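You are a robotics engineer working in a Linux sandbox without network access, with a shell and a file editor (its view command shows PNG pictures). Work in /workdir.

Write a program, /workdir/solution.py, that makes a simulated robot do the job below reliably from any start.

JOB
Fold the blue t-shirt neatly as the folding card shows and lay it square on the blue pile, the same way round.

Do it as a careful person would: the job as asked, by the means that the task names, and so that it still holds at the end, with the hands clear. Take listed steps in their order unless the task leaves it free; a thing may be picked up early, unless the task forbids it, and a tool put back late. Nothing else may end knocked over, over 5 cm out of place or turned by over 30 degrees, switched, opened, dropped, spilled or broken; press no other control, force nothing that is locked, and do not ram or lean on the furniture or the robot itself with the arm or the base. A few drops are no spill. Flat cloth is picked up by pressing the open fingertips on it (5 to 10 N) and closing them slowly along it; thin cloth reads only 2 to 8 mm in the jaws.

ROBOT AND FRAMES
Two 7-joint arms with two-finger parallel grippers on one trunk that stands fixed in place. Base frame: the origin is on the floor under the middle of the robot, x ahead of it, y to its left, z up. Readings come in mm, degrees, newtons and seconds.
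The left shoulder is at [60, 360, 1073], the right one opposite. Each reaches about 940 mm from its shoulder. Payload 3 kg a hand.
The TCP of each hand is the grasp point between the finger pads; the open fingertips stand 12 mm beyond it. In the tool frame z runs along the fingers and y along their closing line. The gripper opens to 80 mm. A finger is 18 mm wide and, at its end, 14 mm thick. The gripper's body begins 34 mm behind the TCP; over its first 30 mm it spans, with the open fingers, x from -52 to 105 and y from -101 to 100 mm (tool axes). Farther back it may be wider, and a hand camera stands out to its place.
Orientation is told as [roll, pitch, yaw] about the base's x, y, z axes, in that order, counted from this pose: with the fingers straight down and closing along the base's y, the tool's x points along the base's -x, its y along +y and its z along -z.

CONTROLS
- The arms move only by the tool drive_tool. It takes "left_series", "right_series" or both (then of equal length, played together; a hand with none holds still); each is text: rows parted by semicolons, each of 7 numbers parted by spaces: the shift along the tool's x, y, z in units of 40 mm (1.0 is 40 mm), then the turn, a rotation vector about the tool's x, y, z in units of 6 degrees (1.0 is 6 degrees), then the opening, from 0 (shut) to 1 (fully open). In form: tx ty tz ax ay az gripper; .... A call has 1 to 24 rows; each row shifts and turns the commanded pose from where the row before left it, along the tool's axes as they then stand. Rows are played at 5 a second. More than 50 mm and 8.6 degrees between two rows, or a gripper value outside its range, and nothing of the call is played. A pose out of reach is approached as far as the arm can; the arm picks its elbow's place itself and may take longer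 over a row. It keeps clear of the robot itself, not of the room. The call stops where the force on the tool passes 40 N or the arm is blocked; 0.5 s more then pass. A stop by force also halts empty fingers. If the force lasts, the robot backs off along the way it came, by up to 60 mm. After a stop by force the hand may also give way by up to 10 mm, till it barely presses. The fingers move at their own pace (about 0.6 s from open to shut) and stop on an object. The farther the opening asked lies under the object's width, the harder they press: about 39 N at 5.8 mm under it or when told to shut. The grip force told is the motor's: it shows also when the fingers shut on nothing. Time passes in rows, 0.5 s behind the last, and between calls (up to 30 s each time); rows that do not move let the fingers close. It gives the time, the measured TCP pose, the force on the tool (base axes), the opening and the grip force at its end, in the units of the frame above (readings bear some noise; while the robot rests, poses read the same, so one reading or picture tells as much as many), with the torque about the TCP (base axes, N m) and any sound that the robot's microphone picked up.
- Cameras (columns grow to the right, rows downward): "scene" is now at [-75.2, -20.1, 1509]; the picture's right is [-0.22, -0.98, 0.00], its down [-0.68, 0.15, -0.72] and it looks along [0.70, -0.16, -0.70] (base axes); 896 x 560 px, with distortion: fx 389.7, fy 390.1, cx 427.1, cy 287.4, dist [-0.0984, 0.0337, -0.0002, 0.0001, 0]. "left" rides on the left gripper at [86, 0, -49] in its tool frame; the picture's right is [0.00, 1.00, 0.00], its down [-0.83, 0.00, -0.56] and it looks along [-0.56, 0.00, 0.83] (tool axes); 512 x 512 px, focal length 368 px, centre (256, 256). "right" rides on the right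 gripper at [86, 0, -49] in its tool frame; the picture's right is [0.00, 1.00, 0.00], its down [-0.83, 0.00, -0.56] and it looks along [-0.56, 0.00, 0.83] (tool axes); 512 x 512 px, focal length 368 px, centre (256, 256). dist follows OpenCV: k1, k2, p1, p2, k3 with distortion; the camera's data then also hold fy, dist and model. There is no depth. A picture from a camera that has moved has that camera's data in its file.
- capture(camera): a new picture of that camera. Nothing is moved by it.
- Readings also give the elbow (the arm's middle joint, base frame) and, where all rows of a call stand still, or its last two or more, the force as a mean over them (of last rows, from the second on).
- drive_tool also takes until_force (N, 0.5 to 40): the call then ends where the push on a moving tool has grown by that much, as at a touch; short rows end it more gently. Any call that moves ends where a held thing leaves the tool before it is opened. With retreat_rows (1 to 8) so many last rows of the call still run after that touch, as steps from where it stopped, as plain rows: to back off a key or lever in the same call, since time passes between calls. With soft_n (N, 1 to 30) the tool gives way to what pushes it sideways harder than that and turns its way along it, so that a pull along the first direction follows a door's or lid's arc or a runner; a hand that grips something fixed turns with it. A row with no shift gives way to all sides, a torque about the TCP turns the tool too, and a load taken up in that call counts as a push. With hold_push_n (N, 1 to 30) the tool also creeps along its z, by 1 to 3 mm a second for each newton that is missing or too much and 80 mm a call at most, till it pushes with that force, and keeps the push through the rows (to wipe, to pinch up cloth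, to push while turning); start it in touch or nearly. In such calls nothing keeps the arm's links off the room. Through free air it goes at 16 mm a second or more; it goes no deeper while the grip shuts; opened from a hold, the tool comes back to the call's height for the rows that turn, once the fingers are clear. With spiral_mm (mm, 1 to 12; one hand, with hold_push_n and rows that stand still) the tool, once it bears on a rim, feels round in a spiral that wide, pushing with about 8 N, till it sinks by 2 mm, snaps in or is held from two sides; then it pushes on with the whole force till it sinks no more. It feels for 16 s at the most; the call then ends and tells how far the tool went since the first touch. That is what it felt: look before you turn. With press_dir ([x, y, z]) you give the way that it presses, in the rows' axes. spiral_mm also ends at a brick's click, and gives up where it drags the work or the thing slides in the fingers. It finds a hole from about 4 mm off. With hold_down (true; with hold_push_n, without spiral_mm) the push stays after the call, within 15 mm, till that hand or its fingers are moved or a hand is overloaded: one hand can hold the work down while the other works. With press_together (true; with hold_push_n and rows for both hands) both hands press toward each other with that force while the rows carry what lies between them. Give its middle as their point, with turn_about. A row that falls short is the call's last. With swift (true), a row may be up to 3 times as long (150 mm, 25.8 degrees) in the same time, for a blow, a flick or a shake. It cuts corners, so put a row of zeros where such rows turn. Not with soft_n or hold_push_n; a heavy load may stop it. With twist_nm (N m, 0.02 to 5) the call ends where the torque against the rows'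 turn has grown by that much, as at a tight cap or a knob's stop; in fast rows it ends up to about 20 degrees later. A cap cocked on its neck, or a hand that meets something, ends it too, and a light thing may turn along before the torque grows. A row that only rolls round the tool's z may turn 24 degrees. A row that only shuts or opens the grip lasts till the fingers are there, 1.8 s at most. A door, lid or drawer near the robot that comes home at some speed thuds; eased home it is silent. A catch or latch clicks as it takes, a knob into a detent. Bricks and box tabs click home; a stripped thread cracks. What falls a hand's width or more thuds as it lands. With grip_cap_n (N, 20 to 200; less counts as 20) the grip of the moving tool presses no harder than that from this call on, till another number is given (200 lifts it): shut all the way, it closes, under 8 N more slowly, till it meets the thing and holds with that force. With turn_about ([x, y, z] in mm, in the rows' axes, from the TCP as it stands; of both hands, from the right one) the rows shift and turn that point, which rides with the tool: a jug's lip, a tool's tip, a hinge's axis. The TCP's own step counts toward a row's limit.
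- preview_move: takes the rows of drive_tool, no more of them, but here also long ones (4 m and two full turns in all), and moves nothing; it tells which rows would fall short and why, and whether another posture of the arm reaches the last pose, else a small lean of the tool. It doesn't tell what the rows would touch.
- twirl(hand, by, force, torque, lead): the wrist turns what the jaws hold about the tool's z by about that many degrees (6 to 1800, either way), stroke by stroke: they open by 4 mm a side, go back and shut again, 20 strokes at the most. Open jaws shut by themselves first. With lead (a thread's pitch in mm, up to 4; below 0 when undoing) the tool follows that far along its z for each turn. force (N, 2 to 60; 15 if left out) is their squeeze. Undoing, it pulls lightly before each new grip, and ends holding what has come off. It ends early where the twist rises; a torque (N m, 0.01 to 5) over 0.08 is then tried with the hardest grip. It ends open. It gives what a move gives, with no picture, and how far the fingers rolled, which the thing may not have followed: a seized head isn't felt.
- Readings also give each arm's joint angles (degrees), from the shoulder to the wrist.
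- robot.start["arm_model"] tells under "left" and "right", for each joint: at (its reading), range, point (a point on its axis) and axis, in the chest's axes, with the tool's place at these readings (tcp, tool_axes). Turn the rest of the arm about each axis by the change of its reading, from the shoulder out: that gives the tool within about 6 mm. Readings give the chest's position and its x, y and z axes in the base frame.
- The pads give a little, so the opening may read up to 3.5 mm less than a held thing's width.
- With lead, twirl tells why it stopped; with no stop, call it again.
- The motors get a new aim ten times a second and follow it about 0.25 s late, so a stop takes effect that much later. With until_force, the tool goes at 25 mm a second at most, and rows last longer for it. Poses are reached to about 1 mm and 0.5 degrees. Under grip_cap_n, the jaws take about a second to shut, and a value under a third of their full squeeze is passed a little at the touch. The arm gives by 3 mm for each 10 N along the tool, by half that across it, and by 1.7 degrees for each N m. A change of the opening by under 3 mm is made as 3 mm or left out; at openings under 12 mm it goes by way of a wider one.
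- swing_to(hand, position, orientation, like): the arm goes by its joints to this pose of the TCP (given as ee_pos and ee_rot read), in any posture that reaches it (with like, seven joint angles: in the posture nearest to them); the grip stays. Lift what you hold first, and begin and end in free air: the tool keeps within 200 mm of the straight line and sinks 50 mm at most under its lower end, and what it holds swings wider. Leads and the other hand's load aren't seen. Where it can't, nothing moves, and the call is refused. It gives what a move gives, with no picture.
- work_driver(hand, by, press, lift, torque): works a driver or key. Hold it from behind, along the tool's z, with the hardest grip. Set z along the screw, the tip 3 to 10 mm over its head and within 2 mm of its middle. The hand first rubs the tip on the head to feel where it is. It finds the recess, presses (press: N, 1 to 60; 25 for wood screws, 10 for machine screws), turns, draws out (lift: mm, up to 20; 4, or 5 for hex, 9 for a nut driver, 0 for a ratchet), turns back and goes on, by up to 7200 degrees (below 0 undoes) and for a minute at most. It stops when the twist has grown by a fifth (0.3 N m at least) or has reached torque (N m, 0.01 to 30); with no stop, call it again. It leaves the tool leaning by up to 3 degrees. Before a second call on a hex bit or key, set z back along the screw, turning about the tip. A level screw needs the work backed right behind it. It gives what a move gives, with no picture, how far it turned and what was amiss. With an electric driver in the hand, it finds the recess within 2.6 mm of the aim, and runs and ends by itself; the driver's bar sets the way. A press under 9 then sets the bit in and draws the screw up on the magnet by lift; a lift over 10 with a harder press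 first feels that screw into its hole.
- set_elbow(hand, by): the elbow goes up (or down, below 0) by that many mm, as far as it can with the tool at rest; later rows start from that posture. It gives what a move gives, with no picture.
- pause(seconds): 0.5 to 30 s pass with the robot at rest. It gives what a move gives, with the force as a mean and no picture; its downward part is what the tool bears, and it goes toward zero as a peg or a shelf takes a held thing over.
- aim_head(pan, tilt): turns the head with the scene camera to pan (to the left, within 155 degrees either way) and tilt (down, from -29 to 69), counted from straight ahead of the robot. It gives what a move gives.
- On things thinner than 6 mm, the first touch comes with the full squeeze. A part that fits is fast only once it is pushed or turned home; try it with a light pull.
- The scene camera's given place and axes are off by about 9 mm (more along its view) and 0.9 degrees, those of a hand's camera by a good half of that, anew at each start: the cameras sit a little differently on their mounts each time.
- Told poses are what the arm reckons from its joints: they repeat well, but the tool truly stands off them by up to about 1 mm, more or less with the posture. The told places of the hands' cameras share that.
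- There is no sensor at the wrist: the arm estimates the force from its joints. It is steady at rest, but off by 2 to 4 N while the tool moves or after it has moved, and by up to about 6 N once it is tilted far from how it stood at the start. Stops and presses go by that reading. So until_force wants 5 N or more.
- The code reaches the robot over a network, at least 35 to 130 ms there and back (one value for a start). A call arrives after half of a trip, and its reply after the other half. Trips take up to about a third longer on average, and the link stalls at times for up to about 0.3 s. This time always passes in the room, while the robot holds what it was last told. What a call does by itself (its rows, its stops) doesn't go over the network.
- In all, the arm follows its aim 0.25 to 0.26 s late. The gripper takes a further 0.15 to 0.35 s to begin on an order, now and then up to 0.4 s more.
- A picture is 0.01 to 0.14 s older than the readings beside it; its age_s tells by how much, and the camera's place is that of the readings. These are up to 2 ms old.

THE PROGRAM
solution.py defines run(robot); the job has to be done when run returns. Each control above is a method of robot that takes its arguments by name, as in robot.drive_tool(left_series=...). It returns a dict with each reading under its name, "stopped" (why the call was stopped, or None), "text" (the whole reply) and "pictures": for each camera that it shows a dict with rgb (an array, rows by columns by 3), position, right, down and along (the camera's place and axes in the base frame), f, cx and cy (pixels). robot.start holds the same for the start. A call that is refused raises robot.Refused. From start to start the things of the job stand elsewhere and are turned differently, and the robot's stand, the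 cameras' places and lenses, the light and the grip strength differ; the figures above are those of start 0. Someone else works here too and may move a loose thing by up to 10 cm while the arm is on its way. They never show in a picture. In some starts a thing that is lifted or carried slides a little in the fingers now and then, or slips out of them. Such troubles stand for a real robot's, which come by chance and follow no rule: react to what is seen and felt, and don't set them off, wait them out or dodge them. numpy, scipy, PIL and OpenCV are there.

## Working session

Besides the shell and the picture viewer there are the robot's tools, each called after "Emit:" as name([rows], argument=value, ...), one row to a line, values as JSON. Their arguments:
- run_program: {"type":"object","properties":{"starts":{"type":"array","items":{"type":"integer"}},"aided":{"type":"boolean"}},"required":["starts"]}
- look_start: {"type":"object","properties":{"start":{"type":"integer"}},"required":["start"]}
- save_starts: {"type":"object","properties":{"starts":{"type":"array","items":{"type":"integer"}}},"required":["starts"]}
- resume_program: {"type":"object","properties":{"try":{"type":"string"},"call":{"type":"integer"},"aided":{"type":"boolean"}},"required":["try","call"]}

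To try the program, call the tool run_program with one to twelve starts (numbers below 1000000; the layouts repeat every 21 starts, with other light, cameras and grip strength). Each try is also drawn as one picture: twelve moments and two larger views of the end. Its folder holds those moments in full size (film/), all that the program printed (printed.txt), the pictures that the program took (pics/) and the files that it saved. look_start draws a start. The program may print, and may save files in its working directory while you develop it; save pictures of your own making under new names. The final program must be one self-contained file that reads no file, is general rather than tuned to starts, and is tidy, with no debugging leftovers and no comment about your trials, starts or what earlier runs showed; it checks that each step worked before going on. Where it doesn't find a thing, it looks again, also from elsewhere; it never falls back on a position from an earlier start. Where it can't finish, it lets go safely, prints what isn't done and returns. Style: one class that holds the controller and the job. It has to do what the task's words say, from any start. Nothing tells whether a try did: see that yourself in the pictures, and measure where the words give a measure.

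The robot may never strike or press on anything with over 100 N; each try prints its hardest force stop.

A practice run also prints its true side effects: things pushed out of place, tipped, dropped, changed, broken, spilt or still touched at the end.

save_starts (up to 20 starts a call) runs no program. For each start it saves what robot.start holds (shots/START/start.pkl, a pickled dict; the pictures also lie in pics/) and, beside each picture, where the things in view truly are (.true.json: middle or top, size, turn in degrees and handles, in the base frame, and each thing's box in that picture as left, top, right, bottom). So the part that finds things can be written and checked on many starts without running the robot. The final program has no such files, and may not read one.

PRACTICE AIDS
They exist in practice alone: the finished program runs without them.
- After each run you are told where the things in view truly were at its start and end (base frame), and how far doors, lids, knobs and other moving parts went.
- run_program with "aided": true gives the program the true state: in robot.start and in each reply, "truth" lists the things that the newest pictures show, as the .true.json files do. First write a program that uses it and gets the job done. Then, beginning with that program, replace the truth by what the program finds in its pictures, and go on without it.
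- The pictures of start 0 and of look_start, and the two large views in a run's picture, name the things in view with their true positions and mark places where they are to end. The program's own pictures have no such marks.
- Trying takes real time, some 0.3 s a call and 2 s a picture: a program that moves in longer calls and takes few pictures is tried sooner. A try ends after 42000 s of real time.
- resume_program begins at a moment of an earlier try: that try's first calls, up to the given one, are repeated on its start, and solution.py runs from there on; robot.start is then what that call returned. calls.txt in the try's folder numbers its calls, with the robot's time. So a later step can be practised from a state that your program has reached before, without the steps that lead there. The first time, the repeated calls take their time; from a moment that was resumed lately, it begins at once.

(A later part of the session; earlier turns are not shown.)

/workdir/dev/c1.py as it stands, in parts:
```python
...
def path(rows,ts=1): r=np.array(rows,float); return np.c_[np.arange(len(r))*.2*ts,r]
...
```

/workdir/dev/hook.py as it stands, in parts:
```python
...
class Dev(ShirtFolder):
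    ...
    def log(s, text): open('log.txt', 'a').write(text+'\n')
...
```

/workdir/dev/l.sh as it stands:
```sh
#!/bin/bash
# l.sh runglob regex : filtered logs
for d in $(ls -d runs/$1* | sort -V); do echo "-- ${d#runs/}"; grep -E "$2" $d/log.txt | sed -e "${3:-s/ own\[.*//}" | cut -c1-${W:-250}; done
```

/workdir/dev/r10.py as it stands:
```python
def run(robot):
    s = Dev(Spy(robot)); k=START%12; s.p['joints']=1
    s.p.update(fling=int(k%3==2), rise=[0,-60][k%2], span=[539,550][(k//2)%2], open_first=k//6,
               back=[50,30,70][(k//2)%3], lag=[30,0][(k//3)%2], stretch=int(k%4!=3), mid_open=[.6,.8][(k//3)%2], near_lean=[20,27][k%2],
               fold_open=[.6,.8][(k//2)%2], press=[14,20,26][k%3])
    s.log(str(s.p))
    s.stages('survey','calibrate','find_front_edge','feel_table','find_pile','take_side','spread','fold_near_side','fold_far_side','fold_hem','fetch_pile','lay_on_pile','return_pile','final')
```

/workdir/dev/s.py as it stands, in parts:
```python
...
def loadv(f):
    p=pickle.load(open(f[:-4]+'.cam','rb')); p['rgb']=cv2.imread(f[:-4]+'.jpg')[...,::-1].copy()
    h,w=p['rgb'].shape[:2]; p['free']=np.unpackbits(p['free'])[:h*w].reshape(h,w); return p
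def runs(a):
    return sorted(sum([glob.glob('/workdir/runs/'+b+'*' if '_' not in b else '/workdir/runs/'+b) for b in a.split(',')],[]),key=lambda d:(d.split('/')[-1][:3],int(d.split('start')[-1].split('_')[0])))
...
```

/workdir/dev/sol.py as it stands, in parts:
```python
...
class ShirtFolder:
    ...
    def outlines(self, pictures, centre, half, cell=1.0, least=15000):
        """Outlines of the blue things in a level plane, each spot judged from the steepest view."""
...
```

```bash
cd /workdir
cat > dev/m.py <<'E'
"""m.py batch pattern@i z : near/far edges of the outline at several y"""
import sys; sys.path.insert(0,'/workdir/dev')
from s import *
from sol import *
import re
F=ShirtFolder.__new__(ShirtFolder); F.table=740
def outline(d,pat,idx,z,ymin=-440):
    fs=sorted(glob.glob(d+'/v/*'+pat+'*.jpg'))[2*idx:2*idx+2]
    if len(fs)<2: return None
    o=F.outlines([loadv(f) for f in fs],np.array([780,(ymin+480)/2,740.+z]),(320,(480-ymin)/2))
    return o[0] if o else None
if __name__=='__main__':
    pat,idx=(sys.argv[2]+'@0').split('@')[:2]
    for d in runs(sys.argv[1]):
        o=outline(d,pat,int(idx),float(sys.argv[3]),float(sys.argv[5]) if len(sys.argv)>5 else -440)
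        if o is None: continue
        L=open(d+'/log.txt').read(); p=eval(L.split('\n')[0]); edge=float(re.search(r'edge ([\d.]+)',L)[1])
        y0,y1=o[:,1].min(),o[:,1].max(); t=''
        for f in (.04,.25,.5,.75,.9):
            y=y1+(y0-y1)*f; x=o[abs(o[:,1]-y)<3,0]; t+=' %3.0f..%3.0f(%3.0f)'%(x.min()-edge,x.max()-edge,np.ptp(x))
        c=o[o[:,1]<y0+12,0]
        print(d.split('start')[-1].rjust(3),' '.join(str(p.get(k)) for k in sys.argv[4].split(',')),'y %.0f..%.0f(%.0f)'%(y0,y1,y1-y0),t,'tips %.0f %.0f'%(c.min()-edge,c.max()-edge))
E
python dev/m.py 025 foldfarside 6 span,rise,fling; python dev/m.py 025 foldhem 10 back,lag,stretch; W=400 dev/l.sh 025 'stretched|dragged back|^5[0-9] laid|== fold_near|== fold_far' 's/ J\[[^]]*\]\[[^]]*\]//; s/ w[0-9.]*//g; s/ o0.*//' | head -60
```

```text
  0 539 0 0 y -366..309(675)   15..294(279)  21..369(348)  28..319(291)  29..298(269)  29..286(257) tips 82 251
  1 539 -60 0 y -362..316(678)   12..276(264)  14..348(334)  26..314(288)  28..294(267)  24..284(259) tips 76 252
  2 550 0 1 y -364..311(675)   73..272(199)  74..424(350)  78..430(352)  78..496(418)  69..428(359) tips 129 292
  3 550 -60 0 y -440..-167(273)   44..132( 88) -18..280(298)  -6..306(312)  52..294(241)  52..280(228) tips 110 272
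  4 539 0 0 y -357..313(670)   12..294(281)  14..346(332)  20..302(282)  22..280(258)  18..272(254) tips 74 242
  5 539 -60 1 y -356..304(660)   60..272(212)  68..392(324)  80..432(352)  86..484(398)  94..418(325) tips 150 310
  6 550 0 0 y -367..308(675)   22..234(212)  24..370(347)  26..304(278)  26..278(253)  22..272(250) tips 64 236
  7 550 -60 0 y -367..308(675)   78..287(209)  75..429(354)  81..375(294)  84..343(259)  77..338(261) tips 136 304
  8 539 0 1 y -361..310(671)   10..162(152)  18..322(304)  26..376(350)  30..428(398)  26..360(333) tips 74 246
  9 539 -60 0 y -373..307(680)   70..276(206)  70..417(347)  82..375(293)  83..350(267)  82..337(255) tips 133 305
 10 550 0 0 y -362..309(671)   66..264(198)  68..427(359)  77..368(291)  80..339(259)  77..339(262) tips 136 307
 11 550 -60 1 y -360..317(677)   66..323(257)  65..366(301)  72..424(352)  79..494(415)  76..396(320) tips 136 302
  0 50 30 1 y -376..306(682)   36..294(258)  29..285(256)  26..284(258)  26..278(252)  30..279(249) tips 44 214
  1 50 30 1 y -342..343(685)   22..292(270)  24..280(255)  24..284(260)  28..292(264)  34..294(260) tips 60 232
  2 30 30 1 y -369..317(686)   53..288(235)  44..286(242)  37..285(248)  39..295(256)  45..278(233) tips 46 199
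  4 70 0 1 y -352..336(688)   48..306(258)  38..286(248)  26..290(264)  30..296(266)  36..300(265) tips 44 212
  5 70 0 1 y -350..337(687)   30..294(263)  30..282(252)  26..288(263)  26..294(267)  30..296(266) tips 48 218
  6 50 30 1 y -376..318(694)   52..292(240)  38..290(252)  28..292(263)  34..294(259)  46..296(251) tips 74 242
  7 50 30 0 y -342..348(690)   40..289(249)  32..258(226)  29..266(237)  29..298(269)  32..282(250) tips 36 200
  8 30 30 1 y -347..338(685)   38..286(248)  40..278(239)  28..280(251)  34..288(253)  36..292(256) tips 58 226
  9 30 0 1 y -365..319(684)   51..292(241)  39..291(252)  34..291(257)  39..297(258)  44..284(240) tips 49 213
 10 70 0 1 y -354..335(689)   35..288(253)  31..288(257)  29..291(262)  34..301(267)  42..304(262) tips 46 212
 11 70 0 0 y -336..358(694)   45..288(243)  34..260(226)  33..263(230)  37..293(256)  42..281(239) tips 44 195
-- 025_start0
41 == fold_near_side t53.0 L[650,283,879] R[786,-242,883] own[[653,310,751],[889,256,742],[644,-172,741],[797,-236,754]] neck[733,-345,742]
52 stretched t65.9 L[869,345,1266] R[870,-311,1268] F[0,-3,-5][1,4,0] own[[889,353,1210],[886,328,898],[891,-191,770],[927,-197,1102]] neck[901,-327,1127]
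54 dragged back t69.3 L[526,320,987] R[495,-331,989] own[[533,329,921],[684,307,742],[818,-208,742],[553,-221,812]] neck[523,-350,843]
56 laid t72.3 L[819,320,765] R[819,-330,766] own[[775,329,742],[712,309,742],[830,-208,741],[697,-223,747]] neck[694,-350,742]
57 == fold_far_side t79.8 L[859,322,878] R[860,-332,878] own[[777,297,742],[717,292,742],[830,-215,741],[696,-230,746]] neck[695,-357,742]
-- 025_start1
41 == fold_near_side t45.8 L[651,282,879] R[789,-243,884] own[[666,309,755],[867,276,742],[656,-149,741],[796,-244,755]] neck[724,-337,742]
53 stretched t59.4 L[871,344,1267] R[871,-312,1265] F[1,-9,0][0,4,-4] own[[905,346,1198],[875,331,922],[908,-172,787],[910,-195,1087]] neck[894,-322,1137]
55 dragged back t62.8 L[527,320,988] R[495,-332,987] own[[551,323,908],[657,317,742],[800,-197,751],[546,-221,800]] neck[518,-344,853]
57 laid t65.6 L[819,320,765] R[818,-331,764] own[[768,325,742],[689,317,742],[814,-200,742],[653,-217,745]] neck[704,-344,742]
58 == fold_far_side t68.7 L[860,321,878] R[859,-331,876] own[[780,330,742],[697,327,742],[821,-175,741],[657,-202,745]] neck[713,-322,742]
-- 025_start2
41 == fold_near_side t47.1 L[653,284,885] R[786,-256,878] own[[666,308,745],[851,230,742],[994,-164,744],[791,-250,753]] neck[724,-347,742]
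53 stretched t61.3 L[868,342,1267] R[869,-312,1269] F[3,-3,-4][2,4,-3] own[[898,347,1213],[885,326,901],[894,-178,770],[918,-199,1096]] neck[894,-328,1117]
55 dragged back t64.8 L[493,318,987] R[464,-330,988] own[[506,324,920],[646,311,742],[795,-189,744],[519,-224,806]] neck[505,-352,836]
57 laid t67.7 L[767,319,763] R[768,-329,765] own[[731,324,749],[688,308,742],[811,-190,744],[613,-229,749]] neck[629,-350,744]
58 == fold_far_side t75.1 L[807,320,878] R[809,-329,879] own[[730,303,751],[692,297,742],[810,-193,744],[611,-232,748]] neck[627,-350,742]
-- 025_start3
41 == fold_near_side t49.1 L[652,283,878] R[788,-256,879] own[[722,-257,750],[556,-241,729],[620,-367,744],[776,-271,774]] neck[758,-281,768]
   SHORT call 51 {'left': ([870.0, 320.0, 1270.0], [861.0, 285.0, 1257.0]), 'right': ([870.0, 180.0, 1270.0], [853.0, 113.0, 1248.0])} right hand out of reach, approached as far as the arm can: row 18 (row 18: the arm is stretched; short by 33.0 mm and 13.0 degrees)
-- 025_start4
41 == fold_near_side t49.3 L[650,283,882] R[786,-244,880] own[[664,306,760],[869,266,742],[636,-149,741],[789,-245,757]] neck[723,-336,742]
52 stretched t61.6 L[869,345,1267] R[871,-302,1266] F[-2,-1,0][1,2,-2] own[[913,349,1202],[876,352,928],[911,-159,772],[919,-203,1108]] neck[898,-312,1122]
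54 dragged back t65.0 L[506,320,987] R[506,-321,988] own[[531,328,907],[657,332,742],[820,-175,749],[552,-226,818]] neck[538,-334,840]
56 laid t67.9 L[819,320,763] R[818,-322,763] own[[795,319,742],[697,325,742],[838,-176,741],[710,-233,751]] neck[692,-337,742]
57 == fold_far_side t71.0 L[858,321,878] R[858,-322,877] own[[804,312,742],[705,325,742],[838,-173,741],[708,-230,752]] neck[692,-332,742]
-- 025_start5
41 == fold_near_side t52.3 L[651,284,879] R[786,-245,880] own[[667,306,747],[754,230,742],[980,-126,741],[807,-244,751]] neck[743,-341,742]
53 stretched t68.0 L[872,345,1266] R[871,-292,1266] F[1,-3,1][1,4,0] own[[899,354,1201],[867,339,907],[909,-181,781],[910,-200,1102]] neck[906,-319,1134]
55 dragged back t71.6 L[458,319,988] R[457,-312,988] own[[477,332,913],[625,321,742],[767,-198,742],[501,-225,814]] neck[481,-341,848]
57 laid t74.4 L[769,321,764] R[769,-312,763] own[[717,328,742],[657,321,742],[775,-199,741],[625,-225,748]] neck[646,-342,742]
58 == fold_far_side t77.4 L[810,321,878] R[811,-311,877] own[[723,328,742],[660,324,742],[776,-187,741],[626,-216,749]] neck[649,-331,742]
-- 025_start6
42 == fold_near_side t50.6 L[651,282,879] R[789,-256,879] own[[668,306,743],[914,254,742],[620,-183,741],[805,-254,753]] neck[714,-349,742]
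54 stretched t63.4 L[872,344,1268] R[870,-312,1267] F[1,-4,-1][-2,3,2] own[[900,354,1204],[888,321,907],[864,-203,795],[905,-199,1086]] neck[874,-329,1158]
56 dragged back t66.8 L[528,320,988] R[497,-330,988] own[[542,332,913],[693,300,743],[801,-219,741],[551,-224,798]] neck[527,-353,877]
58 laid t69.6 L[821,320,765] R[820,-328,765] own[[773,329,751],[729,300,742],[821,-218,741],[653,-221,756]] neck[721,-350,742]
59 == fold_far_side t72.0 L[861,321,877] R[860,-329,878] own[[777,313,750],[733,287,742],[821,-223,741],[653,-227,756]] neck[722,-354,742]
-- 025_start7
42 == fold_near_side t47.8 L[651,283,881] R[787,-256,882] own[[664,304,758],[901,253,742],[634,-172,741],[797,-249,761]] neck[735,-346,742]
55 dragged back t66.0 L[475,322,987] R[445,-286,988] own[[485,343,920],[653,335,742],[782,-183,744],[501,-216,794]] neck[483,-319,840]
57 laid t69.0 L[768,320,762] R[768,-285,763] own[[732,343,752],[680,333,742],[799,-182,741],[618,-215,749]] neck[635,-321,742]
58 == fold_far_side t71.3 L[808,320,876] R[808,-285,878] own[[730,340,754],[680,332,742],[799,-181,741],[617,-214,749]] neck[634,-320,742]
-- 025_start8
42 == fold_near_side t45.5 L[650,282,879] R[786,-246,879] own[[665,308,757],[759,208,743],[981,-138,741],[794,-245,755]] neck[724,-343,742]
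54 stretched t59.1 L[870,346,1266] R[868,-304,1268] F[0,-2,-1][-2,1,0] own[[901,357,1196],[882,346,912],[897,-172,791],[913,-191,1090]] neck[889,-318,1144]
56 dragged back t62.5 L[543,320,987] R[512,-324,988] own[[558,333,904],[661,327,742],[820,-195,745],[565,-219,796]] neck[540,-340,855]
58 laid t65.3 L[816,319,763] R[816,-324,765] own[[762,330,742],[685,325,742],[831,-197,741],[655,-220,745]] neck[704,-341,742]
59 == fold_far_side t72.0 L[856,320,877] R[857,-324,879] own[[765,332,742],[689,329,742],[834,-183,741],[655,-209,745]] neck[706,-327,742]
-- 025_start9
42 == fold_near_side t52.5 L[651,282,881] R[787,-244,879] own[[656,302,742],[885,257,742],[644,-172,741],[782,-245,761]] neck[734,-354,742]
54 stretched t67.6 L[872,344,1266] R[872,-309,1267] F[1,-4,-1][1,4,1] own[[894,357,1207],[893,336,905],[865,-185,770],[911,-182,1098]] neck[884,-323,1127]
56 dragged back t71.0 L[497,320,988] R[496,-327,988] own[[508,335,921],[644,313,742],[799,-197,743],[533,-204,809]] neck[516,-344,844]
58 laid t73.8 L[768,320,764] R[769,-326,765] own[[721,333,742],[662,312,742],[807,-197,743],[627,-202,750]] neck[643,-344,742]
59 == fold_far_side t76.4 L[809,321,878] R[808,-328,878] own[[722,312,742],[666,299,742],[807,-200,743],[626,-206,751]] neck[642,-346,742]
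-- 025_start10
42 == fold_near_side t48.3 L[650,282,880] R[787,-256,877] own[[654,304,744],[897,244,742],[668,-145,741],[774,-247,767]] neck[737,-339,742]
53 stretched t60.7 L[874,346,1264] R[870,-299,1267] F[0,-1,-1][1,6,-3] own[[899,356,1200],[892,335,892],[897,-182,770],[904,-200,1109]] neck[887,-315,1127]
55 dragged back t64.3 L[456,320,990] R[455,-320,987] own[[469,333,915],[650,318,742],[784,-192,743],[500,-224,818]] neck[494,-339,843]
```

```bash
cd /workdir; ls; ls dev; wc -l dev/sol.py dev/hook.py dev/r10.py
```

```text
dev
pics
runs
shots
solution.py
start0
base.py
c1.py
c2.py
c3.py
c4.py
c5.py
cal.py
chain.py
e1.py
e2.py
e3.py
e4.py
e5.py
e6.py
fix010.pkl
g.py
hook.py
kin.py
l.sh
m.py
mk.sh
r1.py
r10.py
r2.py
r3.py
r4.py
r5.py
r6.py
r7.py
r8.py
r9.py
s.py
sol.py
sol_017.py
sol_020.py
sol_025.py
st.py
t1.py
t2.py
tl.py
v.py
  692 dev/sol.py
   66 dev/hook.py
    7 dev/r10.py
  765 total
```

```bash
cd /workdir; sed -n 1,420p dev/sol.py
```

```text
"""Fold the blue t-shirt as the card shows and lay it on the blue pile.

Base frame, millimetres and degrees. The shirt is worked on lying along the
table's front edge, hem to the left and collar to the right, because only a
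strip of the table is within reach.
"""
import cv2
import numpy as np
from scipy.optimize import least_squares
from scipy.spatial.transform import Rotation

HANDS = ("left", "right")
SIDE = {"left": 1, "right": -1}
UP = np.array([0.0, 0.0, 1.0])
FINGERTIP = 12.0
CAMERA_IN_TOOL = np.array([86.0, 0.0, -49.0])
CAMERA_AXIS = np.array([-0.5617, 0.0, 0.8274])
SHOULDER = np.array([60.0, 360.0, 1073.0])
WRIST_BACK, WRIST_ASIDE, WRIST_REACH = 207.0, 88.0, 708.0


class ShirtFolder:
    class Failed(Exception):
        """A step did not work out."""

    def __init__(self, robot):
        self.robot = robot
        self.state = dict(robot.start)
        self.aim = {h: self.measured(h) for h in HANDS}
        self.opening = {h: 1.0 for h in HANDS}
        self.mount = {h: np.zeros(6) for h in HANDS}
        self.table = 740.0
        self.p = {}

    def note(self, tag):
        pass

    # ------------------------------------------------------------ geometry

    @staticmethod
    def heading(azimuth):
        a = np.radians(azimuth)
        return np.array([np.cos(a), np.sin(a), 0.0])

    @staticmethod
    def azimuth(v):
        return float(np.degrees(np.arctan2(v[1], v[0])))

    def attitude(self, yaw, lean=0.0, toward=0.0):
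        """Fingers down, turned by yaw, then leant toward an azimuth."""
        tilt = Rotation.from_rotvec(lean * self.heading(toward - 90), degrees=True)
        return (tilt * Rotation.from_euler("z", yaw, degrees=True)).as_matrix() @ np.diag([-1.0, 1, -1])

    def at(self, xy, height):
        return np.array([xy[0], xy[1], self.table + height])

    @staticmethod
    def overreach(hand, position, axes):
        """By how much the wrist would be too far from the shoulder."""
        arm = position - WRIST_BACK * axes[:, 2] - SHOULDER * [1, SIDE[hand], 1]
        along = arm @ axes[:, 2]
        aside = np.sqrt(arm @ arm - along ** 2) - WRIST_ASIDE
        return np.hypot(along, aside) - WRIST_REACH

    def within_reach(self, hand, position, axes, toward=None, most=80, spare=0.0):
        """The axes, leant no further toward an azimuth (outward if None) than the reach calls for."""
        if toward is None:
            toward = self.azimuth(position - SHOULDER * [1, SIDE[hand], 1])
        degree = Rotation.from_rotvec(self.heading(toward - 90), degrees=True).as_matrix()
        for _ in range(most):
            miss = self.overreach(hand, position, axes)
            if miss <= -spare or self.overreach(hand, position, degree @ axes) > miss:
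                break
            axes = degree @ axes
        return axes

    def pose(self, hand, position, yaw, lean=0.0, toward=None, most=80, spare=5.0):
        position = np.asarray(position, float)
        if toward is None:
            toward = self.azimuth(position - SHOULDER * [1, SIDE[hand], 1])
        return position, self.within_reach(hand, position, self.attitude(yaw, lean, toward), toward, int(most - lean), spare)

    # -------------------------------------------------------------- motion

    def measured(self, hand):
        turn = Rotation.from_euler("xyz", self.state[hand + "_ee_rot"], degrees=True)
        return np.array(self.state[hand + "_ee_pos"], float), turn.as_matrix() @ np.diag([-1.0, 1, -1])

    def width(self, hand):
        return self.state[hand + "_grip_width"]

    def play(self, rows, **options):
        """Drive through rows of (position, axes, opening); tell whether all were reached."""
        count = len(next(iter(rows.values())))
        for first in range(0, count, 24):
            series = {}
            for hand, poses in rows.items():
                position, axes = self.aim[hand]
                text = []
                for to, to_axes, opening in poses[first:first + 24]:
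                    shift = axes.T @ (to - position) / 40
                    turn = Rotation.from_matrix(axes.T @ to_axes).as_rotvec(degrees=True) / 6
                    text.append(" ".join(f"{v:.4f}" for v in (*shift, *turn, opening)))
                    position, axes = to, to_axes
                series[hand + "_series"] = "; ".join(text)
                self.aim[hand], self.opening[hand] = (position, axes), opening
            self.state.update(self.robot.drive_tool(**series, **options))
            reached = not self.state["stopped"]
            for hand in rows:
                position, axes = self.measured(hand)
                off = np.linalg.norm(position - self.aim[hand][0])
                twist = np.degrees(Rotation.from_matrix(axes.T @ self.aim[hand][1]).magnitude())
                if off > 6 or twist > 2.5 or self.state["stopped"] or "hold_push_n" in options:
                    self.aim[hand] = position, axes
                reached &= off < 12 and twist < 6
            if not reached:
                return False
        return True

    def leg(self, start, goal, step, turn):
        """Rows that take the hands straight from one set of poses to the next."""
        for count in range(1, 200):
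            rows, fine = {}, True
            for h, (position, axes, opening) in goal.items():
                spin = Rotation.from_matrix(start[h][1].T @ axes).as_rotvec()
                rows[h] = []
                last = start[h]
                for t in np.arange(1, count + 1) / count:
                    p = start[h][0] + (position - start[h][0]) * t
                    a = self.within_reach(h, p, start[h][1] @ Rotation.from_rotvec(spin * t).as_matrix(), spare=-8)
                    fine &= np.linalg.norm(p - last[0]) <= step
                    fine &= np.degrees(Rotation.from_matrix(last[1].T @ a).magnitude()) <= turn
                    last = p, a, opening
                    rows[h].append(last)
            if fine:
                return rows
        raise self.Failed("a move could not be planned")

    def move(self, step=120.0, turn=22.0, **ways):
        """Take the hands together through waypoints (position, axes, opening); what is left out stays."""
        options = {k: ways.pop(k) for k in list(ways) if k not in HANDS}
        ways = {h: w if isinstance(w, list) else [w] for h, w in ways.items()}
        rows = {h: [(*self.aim[h], self.opening[h])] for h in ways}
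        for i in range(max(map(len, ways.values()))):
            now = {h: rows[h][-1] for h in ways}
            points = {h: (*way[min(i, len(way) - 1)], None, None, None) for h, way in ways.items()}
            goal = {h: [old if new is None else np.asarray(new, float) for old, new in zip(now[h], points[h])]
                    for h in ways}
            for h, more in self.leg(now, goal, step, turn).items():
                rows[h] += more
        if step > 49 or turn > 8.5:
            options["swift"] = True
        return self.play({h: r[1:] for h, r in rows.items()}, **options)

    def relax(self, hand):
        """Bring an elbow that has wandered aside back up."""
        if abs(self.state[hand + "_joint angles"][2]) > 24:
            try:
                self.state.update(self.robot.swing_to(
                    hand=hand, position=list(self.state[hand + "_ee_pos"]),
                    orientation=list(self.state[hand + "_ee_rot"]), like=[0, 20, 0, 90, 0, 80, 0]))
            except self.robot.Refused:
                return
            self.aim[hand] = self.measured(hand)

    def pinch(self, grips, thickness, opening, step=120):
        """Press the open fingertips on the cloth at the given poses and close them along it."""
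        self.move(step=step, **{h: [(p + 45 * UP, axes, opening), (p + (thickness - 2) * UP,)] for h, (p, axes) in grips.items()})
        self.note("over")
        self.play({h: [(*self.aim[h], opening)] * 2 for h in grips}, hold_push_n=6)
        self.note("pressed")
        self.play({h: [(*self.aim[h], 0.0)] for h in grips}, hold_push_n=6)
        self.note("pinched")

    def let_go(self, outward, sweep=40.0):
        """Open, stroke the edge that stood in the jaws flat toward an azimuth, and rise."""
        way = ((0, 0), (sweep / 2, 0), (sweep, 2), (sweep + 10, 24), (sweep + 10, 70), (sweep + 10, 115))
        self.move(step=49, turn=8, **{h: [(self.aim[h][0] + s * self.heading(a) + z * UP, None, 0.3) for s, z in way]
                                      for h, a in outward.items()})

    # -------------------------------------------------------------- vision

    @staticmethod
    def shifted(picture, mount):
        """The picture with its camera moved and turned in its own axes."""
        axes = np.array([picture["right"], picture["down"], picture["along"]], float)
        right, down, along = Rotation.from_rotvec(mount[3:], degrees=True).as_matrix() @ axes
        return {**picture, "position": picture["position"] + mount[:3] @ axes,
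                "right": right, "down": down, "along": along}

    @staticmethod
    def project(picture, points):
        d = np.asarray(points, float) - picture["position"]
        depth = np.maximum(d @ picture["along"], 1e-3)
        x = np.clip(d @ picture["right"] / depth, -2, 2)
        y = np.clip(d @ picture["down"] / depth, -2, 2)
        k1, k2, p1, p2, k3 = picture.get("dist", np.zeros(5))
        r2 = x * x + y * y
        radial = 1 + r2 * (k1 + r2 * (k2 + r2 * k3))
        u = x * radial + 2 * p1 * x * y + p2 * (r2 + 2 * x * x)
        v = y * radial + 2 * p2 * x * y + p1 * (r2 + 2 * y * y)
        return np.stack([picture["cx"] + picture["f"] * u,
                         picture["cy"] + picture.get("fy", picture["f"]) * v], -1).astype(np.float32)

    def look(self, camera):
        """A new picture, with its mount corrected and the part that fingers hide marked."""
        picture = self.robot.capture(camera=camera)["pictures"][camera]
        picture = self.shifted(picture, self.mount.get(camera, np.zeros(6)))
        free = np.ones(picture["rgb"].shape[:2], np.uint8)
        if camera in HANDS:
            position, axes = self.measured(camera)
            gap = self.width(camera) / 2
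            for sign in (1, -1):
                box = [(x, sign * y, z) for x in (-14, 13) for y in (gap - 5, gap + 30) for z in (-30, 14)]
                corners = self.project(picture, position + np.array(box) @ axes.T)
                cv2.fillConvexPoly(free, cv2.convexHull(corners.astype(np.int32)), 0)
        picture["free"] = free
        return picture

    def camera_pose(self, hand, target, distance, axes):
        """The tool pose whose camera looks at the target from that distance."""
        for _ in range(30):
            position = target - axes @ (distance * CAMERA_AXIS + CAMERA_IN_TOOL)
            axes = self.within_reach(hand, position, axes, most=2, spare=10)
        return position, axes

    @staticmethod
    def blueness(rgb):
        colour = cv2.GaussianBlur(rgb.astype(np.float32), (0, 0), 0.8)
        return (colour[..., 2] - colour[..., 0]) / (colour[..., 2] + colour[..., 0] + 25)

    def blue(self, picture):
        """Above 0 where the picture shows blue cloth, whatever the colour cast."""
        tone = self.blueness(picture["rgb"])
        light = picture["rgb"].sum(2, dtype=np.float32)
        ground = np.percentile(tone[light > np.percentile(light, 70)], 15)
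        rich = tone[(tone > ground + 0.15) & (light > 100)]
        return tone - ground - (0.45 * (np.median(rich) - ground) if len(rich) > 300 else 0.2)

    @staticmethod
    def grid(centre, half, cell=1.0):
        """Points of a level plane; rows run along x, columns along y."""
        x = centre[0] + np.arange(-half[0], half[0], cell)
        y = centre[1] + np.arange(-half[1], half[1], cell)
        return np.stack([*np.meshgrid(x, y, indexing="ij"), np.full((len(x), len(y)), centre[2])], -1)

    def outlines(self, pictures, centre, half, cell=1.0, least=15000):
        """Outlines of the blue things in a level plane, each spot judged from the steepest view."""
        plane = self.grid(centre, half, cell)
        best = np.zeros(plane.shape[:2], np.float32)
        mask = np.zeros(plane.shape[:2], np.uint8)
        for picture in pictures:
            pixels = self.project(picture, plane)
            ray = picture["position"] - plane
            steep = ray[..., 2] / np.linalg.norm(ray, axis=-1)
            steep *= cv2.remap(picture["free"], pixels, None, cv2.INTER_NEAREST)
            shown = cv2.remap(self.blue(picture), pixels, None, cv2.INTER_LINEAR, borderMode=cv2.BORDER_REPLICATE) > 0
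            mask = np.where(steep > best, shown, mask).astype(np.uint8)
            best = np.maximum(best, steep)
        mask = cv2.morphologyEx(mask, cv2.MORPH_OPEN, np.ones((3, 3), np.uint8))
        found = cv2.findContours(mask, cv2.RETR_EXTERNAL, cv2.CHAIN_APPROX_NONE)[0]
        found = sorted(found, key=cv2.contourArea, reverse=True)
        return [plane[c[:, 0, 1], c[:, 0, 0], :2] for c in found if cv2.contourArea(c) * cell ** 2 > least]

    @staticmethod
    def area(outline):
        return cv2.contourArea(outline.astype(np.float32))

    @staticmethod
    def middle(outline):
        m = cv2.moments(outline.astype(np.float32))
        return np.array([m["m10"], m["m01"]]) / m["m00"]

    def farthest(self, outline, azimuth):
        reach = outline @ self.heading(azimuth)[:2]
        return outline[reach > reach.max() - 1.5].mean(0)

    def box(self, outline, near):
        """The smallest rectangle round an outline: middle, azimuth (close to near), length, width."""
        turn = cv2.minAreaRect(outline.astype(np.float32))[2]
        turn = near + (turn - near + 45) % 90 - 45
        frame = np.array([self.heading(turn)[:2], self.heading(turn + 90)[:2]])
        local = outline @ frame.T
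        return (local.max(0) + local.min(0)) / 2 @ frame, turn, *np.ptp(local, axis=0)

    def track(self, pictures, centre):
        """Pixels of the same bits of cloth in all pictures, NaN where one is not seen."""
        half, patch, search = 170, 14, 34
        plane = self.grid(centre, (half, half))
        maps = [self.project(p, plane) for p in pictures]
        views = []
        for picture, pixels in zip(pictures, maps):
            grey = cv2.remap(np.log(picture["rgb"].sum(2, dtype=np.float32) + 30), pixels, None, cv2.INTER_LINEAR)
            grey = cv2.GaussianBlur(grey, (0, 0), 0.9)
            grey -= cv2.GaussianBlur(grey, (0, 0), 4)
            views.append(grey / np.sqrt(cv2.GaussianBlur(grey * grey, (0, 0), 5) + 1e-5))
        cloth = cv2.remap(self.blue(pictures[0]), maps[0], None, cv2.INTER_LINEAR) > 0
        edge = patch + search
        tracks = []
        for i in range(edge, 2 * half - edge, 8):
            for j in range(edge, 2 * half - edge, 8):
                if not cloth[i - 8:i + 9, j - 8:j + 9].all():
                    continue
                sample = views[0][i - patch:i + patch + 1, j - patch:j + patch + 1]
                seen = [maps[0][i, j]]
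                for view, pixels in zip(views[1:], maps[1:]):
                    spot = self.match(view[i - edge:i + edge + 1, j - edge:j + edge + 1], sample)
                    if spot is None:
                        seen.append((np.nan, np.nan))
                    else:
                        (a, b), (da, db) = np.divmod(spot + (i - search, j - search), 1)
                        cell = pixels[int(a):int(a) + 2, int(b):int(b) + 2]
                        seen.append(np.einsum("a,b,abk->k", (1 - da, da), (1 - db, db), cell))
                tracks.append(seen)
        tracks = np.array(tracks, float).reshape(-1, len(pictures), 2)
        return tracks[np.isfinite(tracks[..., 0]).sum(1) >= min(3, len(pictures))]

    @staticmethod
    def match(area, sample):
        """Where the sample lies in the area, if that is beyond doubt."""
        s = cv2.matchTemplate(area, sample, cv2.TM_CCOEFF_NORMED)
        a, b = np.unravel_index(s.argmax(), s.shape)
        if not (0 < a < len(s) - 1 and 0 < b < len(s) - 1) or s[a, b] < 0.45:
            return None
        best = s[a, b]
        da = (s[a + 1, b] - s[a - 1, b]) / (2 * (2 * best - s[a + 1, b] - s[a - 1, b]) + 1e-9)
        db = (s[a, b + 1] - s[a, b - 1]) / (2 * (2 * best - s[a, b + 1] - s[a, b - 1]) + 1e-9)
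        s[max(a - 3, 0):a + 4, max(b - 3, 0):b + 4] = 0
        return np.array([a + da, b + db]) if s.max() < 0.8 * best else None

    @staticmethod
    def triangulate(pictures, tracks):
        """The points that the tracks show, and by how many pixels each sight misses its point."""
        seen = np.isfinite(tracks[..., 0])
        origins = np.array([p["position"] for p in pictures])
        rays = np.stack([np.c_[(np.nan_to_num(tracks[:, k]) - (p["cx"], p["cy"])) / p["f"], np.ones(len(tracks))]
                         @ np.array([p["right"], p["down"], p["along"]]) for k, p in enumerate(pictures)], 1)
        rays /= np.linalg.norm(rays, axis=2, keepdims=True)
        across = (np.eye(3) - rays[..., :, None] * rays[..., None, :]) * seen[..., None, None]
        points = np.linalg.solve(across.sum(1), np.einsum("nkij,kj->ni", across, origins)[..., None])[..., 0]
        sight = points[:, None] - origins
        miss = np.einsum("nkij,nkj->nki", across, sight) / np.linalg.norm(sight, axis=2, keepdims=True)
        return points, miss[seen] * pictures[0]["f"]

    def fit_mount(self, pictures, centre):
        """The shift of a hand camera on its mount that makes its pictures agree."""
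        tracks = self.track(pictures, centre)
        if len(tracks) < 20:
            return None

        def misses(mount):
            miss = self.triangulate([self.shifted(p, mount) for p in pictures], tracks)[1]
            soft = miss / (1 + (miss ** 2).sum(1, keepdims=True)) ** 0.4
            return np.r_[soft.ravel() / 0.7, mount / (5, 5, 5, 0.5, 0.5, 0.5)]

        return least_squares(misses, np.zeros(6)).x

    # ------------------------------------------------------ getting ready

    def park(self):
        self.move(**{h: ((400, 620 * SIDE[h], 1100), self.attitude(0), 1.0) for h in HANDS})

    def survey(self):
        """Find the shirt and the pile roughly, from the head."""
        self.park()
        self.overview = self.look("scene")
        things = self.outlines([self.overview], self.at((750, -200), 20), (400, 950), 3.0, 25000)
        if len(things) < 2:
            raise self.Failed("the shirt and the pile were not both found")
        pile = max(things, key=lambda o: self.area(o) / np.prod(self.box(o, 0)[2:]))
        self.pile = self.box(pile, 0)
        self.heap = next(o for o in things if o is not pile)

    def calibrate(self):
        """Look at the shirt from several sides to learn how the hand cameras sit."""
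        middle = self.middle(self.heap)
        spots = {h: self.at(middle + (-25, 170 * SIDE[h] + 20), 25) for h in HANDS}
        pictures = {h: [] for h in HANDS}
        views = ((0, -22, 270, (0, 0)), (-60, 0, 250, (0, 0)), (0, 10, 330, (0, 0)),
                 (0, -10, 220, (-50, 0)), (70, 0, 270, (-20, 0)))
        for yaw, lean, distance, aside in views:
            self.move(**{h: [self.camera_pose(h, spots[h] + (*aside, 0), distance, self.attitude(yaw, lean)), ()]
                         for h in HANDS})
            for h in HANDS:
                pictures[h].append(self.look(h))
        for h in HANDS:
            mount = self.fit_mount(pictures[h], spots[h])
            if mount is None:
                raise self.Failed("the hand cameras could not be calibrated")
            self.mount[h] = mount

    def find_front_edge(self):
        """The table's front edge: the strongest straight step from dark to light near the robot."""
        y = self.middle(self.heap)[1]
        near = self.heap[:, 0].min()
        spots = {h: self.at((near, y + 190 * SIDE[h]), 0) for h in HANDS}
        self.move(**{h: [self.camera_pose(h, spots[h], 380, self.attitude(0, -30)), ()] for h in HANDS})
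        pictures = [self.look(h) for h in HANDS]
        self.heap = self.outlines([*pictures, self.overview], self.at((near + 130, y), 12), (220, 340))[0]
        edges = []
        for picture, spot in zip(pictures, spots.values()):
            plane = self.grid(spot - (90, 0, 0), (130, 150))
            pixels = self.project(picture, plane)
            light = cv2.remap(np.log(picture["rgb"].sum(2, dtype=np.float32) + 30), pixels, None, cv2.INTER_LINEAR)
            cloth = cv2.remap(self.blue(picture), pixels, None, cv2.INTER_LINEAR) > 0
            light = cv2.GaussianBlur(light, (9, 3), 0)
            rise = (light[6:] - light[:-6]) * (cv2.dilate(cloth.astype(np.uint8), np.ones((13, 5)))[3:-3] == 0)
            edges.append(plane[3 + np.percentile(rise, 40, axis=1).argmax(), 0, 0])
        self.edge = np.mean(edges)

    def feel_table(self):
        spot = (self.edge + 90, self.heap[:, 1].max() + 150)
        self.move(left=[(self.at(spot, 160), self.attitude(0)), (self.at(spot, 40),)])
        self.move(left=(self.at(spot, -15),), step=5, turn=8, until_force=6)
        if not self.state["stopped"]:
            raise self.Failed("the table top was not felt")
        self.table = self.measured("left")[0][2] - FINGERTIP
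        self.move(left=(self.at(spot, 160),))

    def find_pile(self):
```

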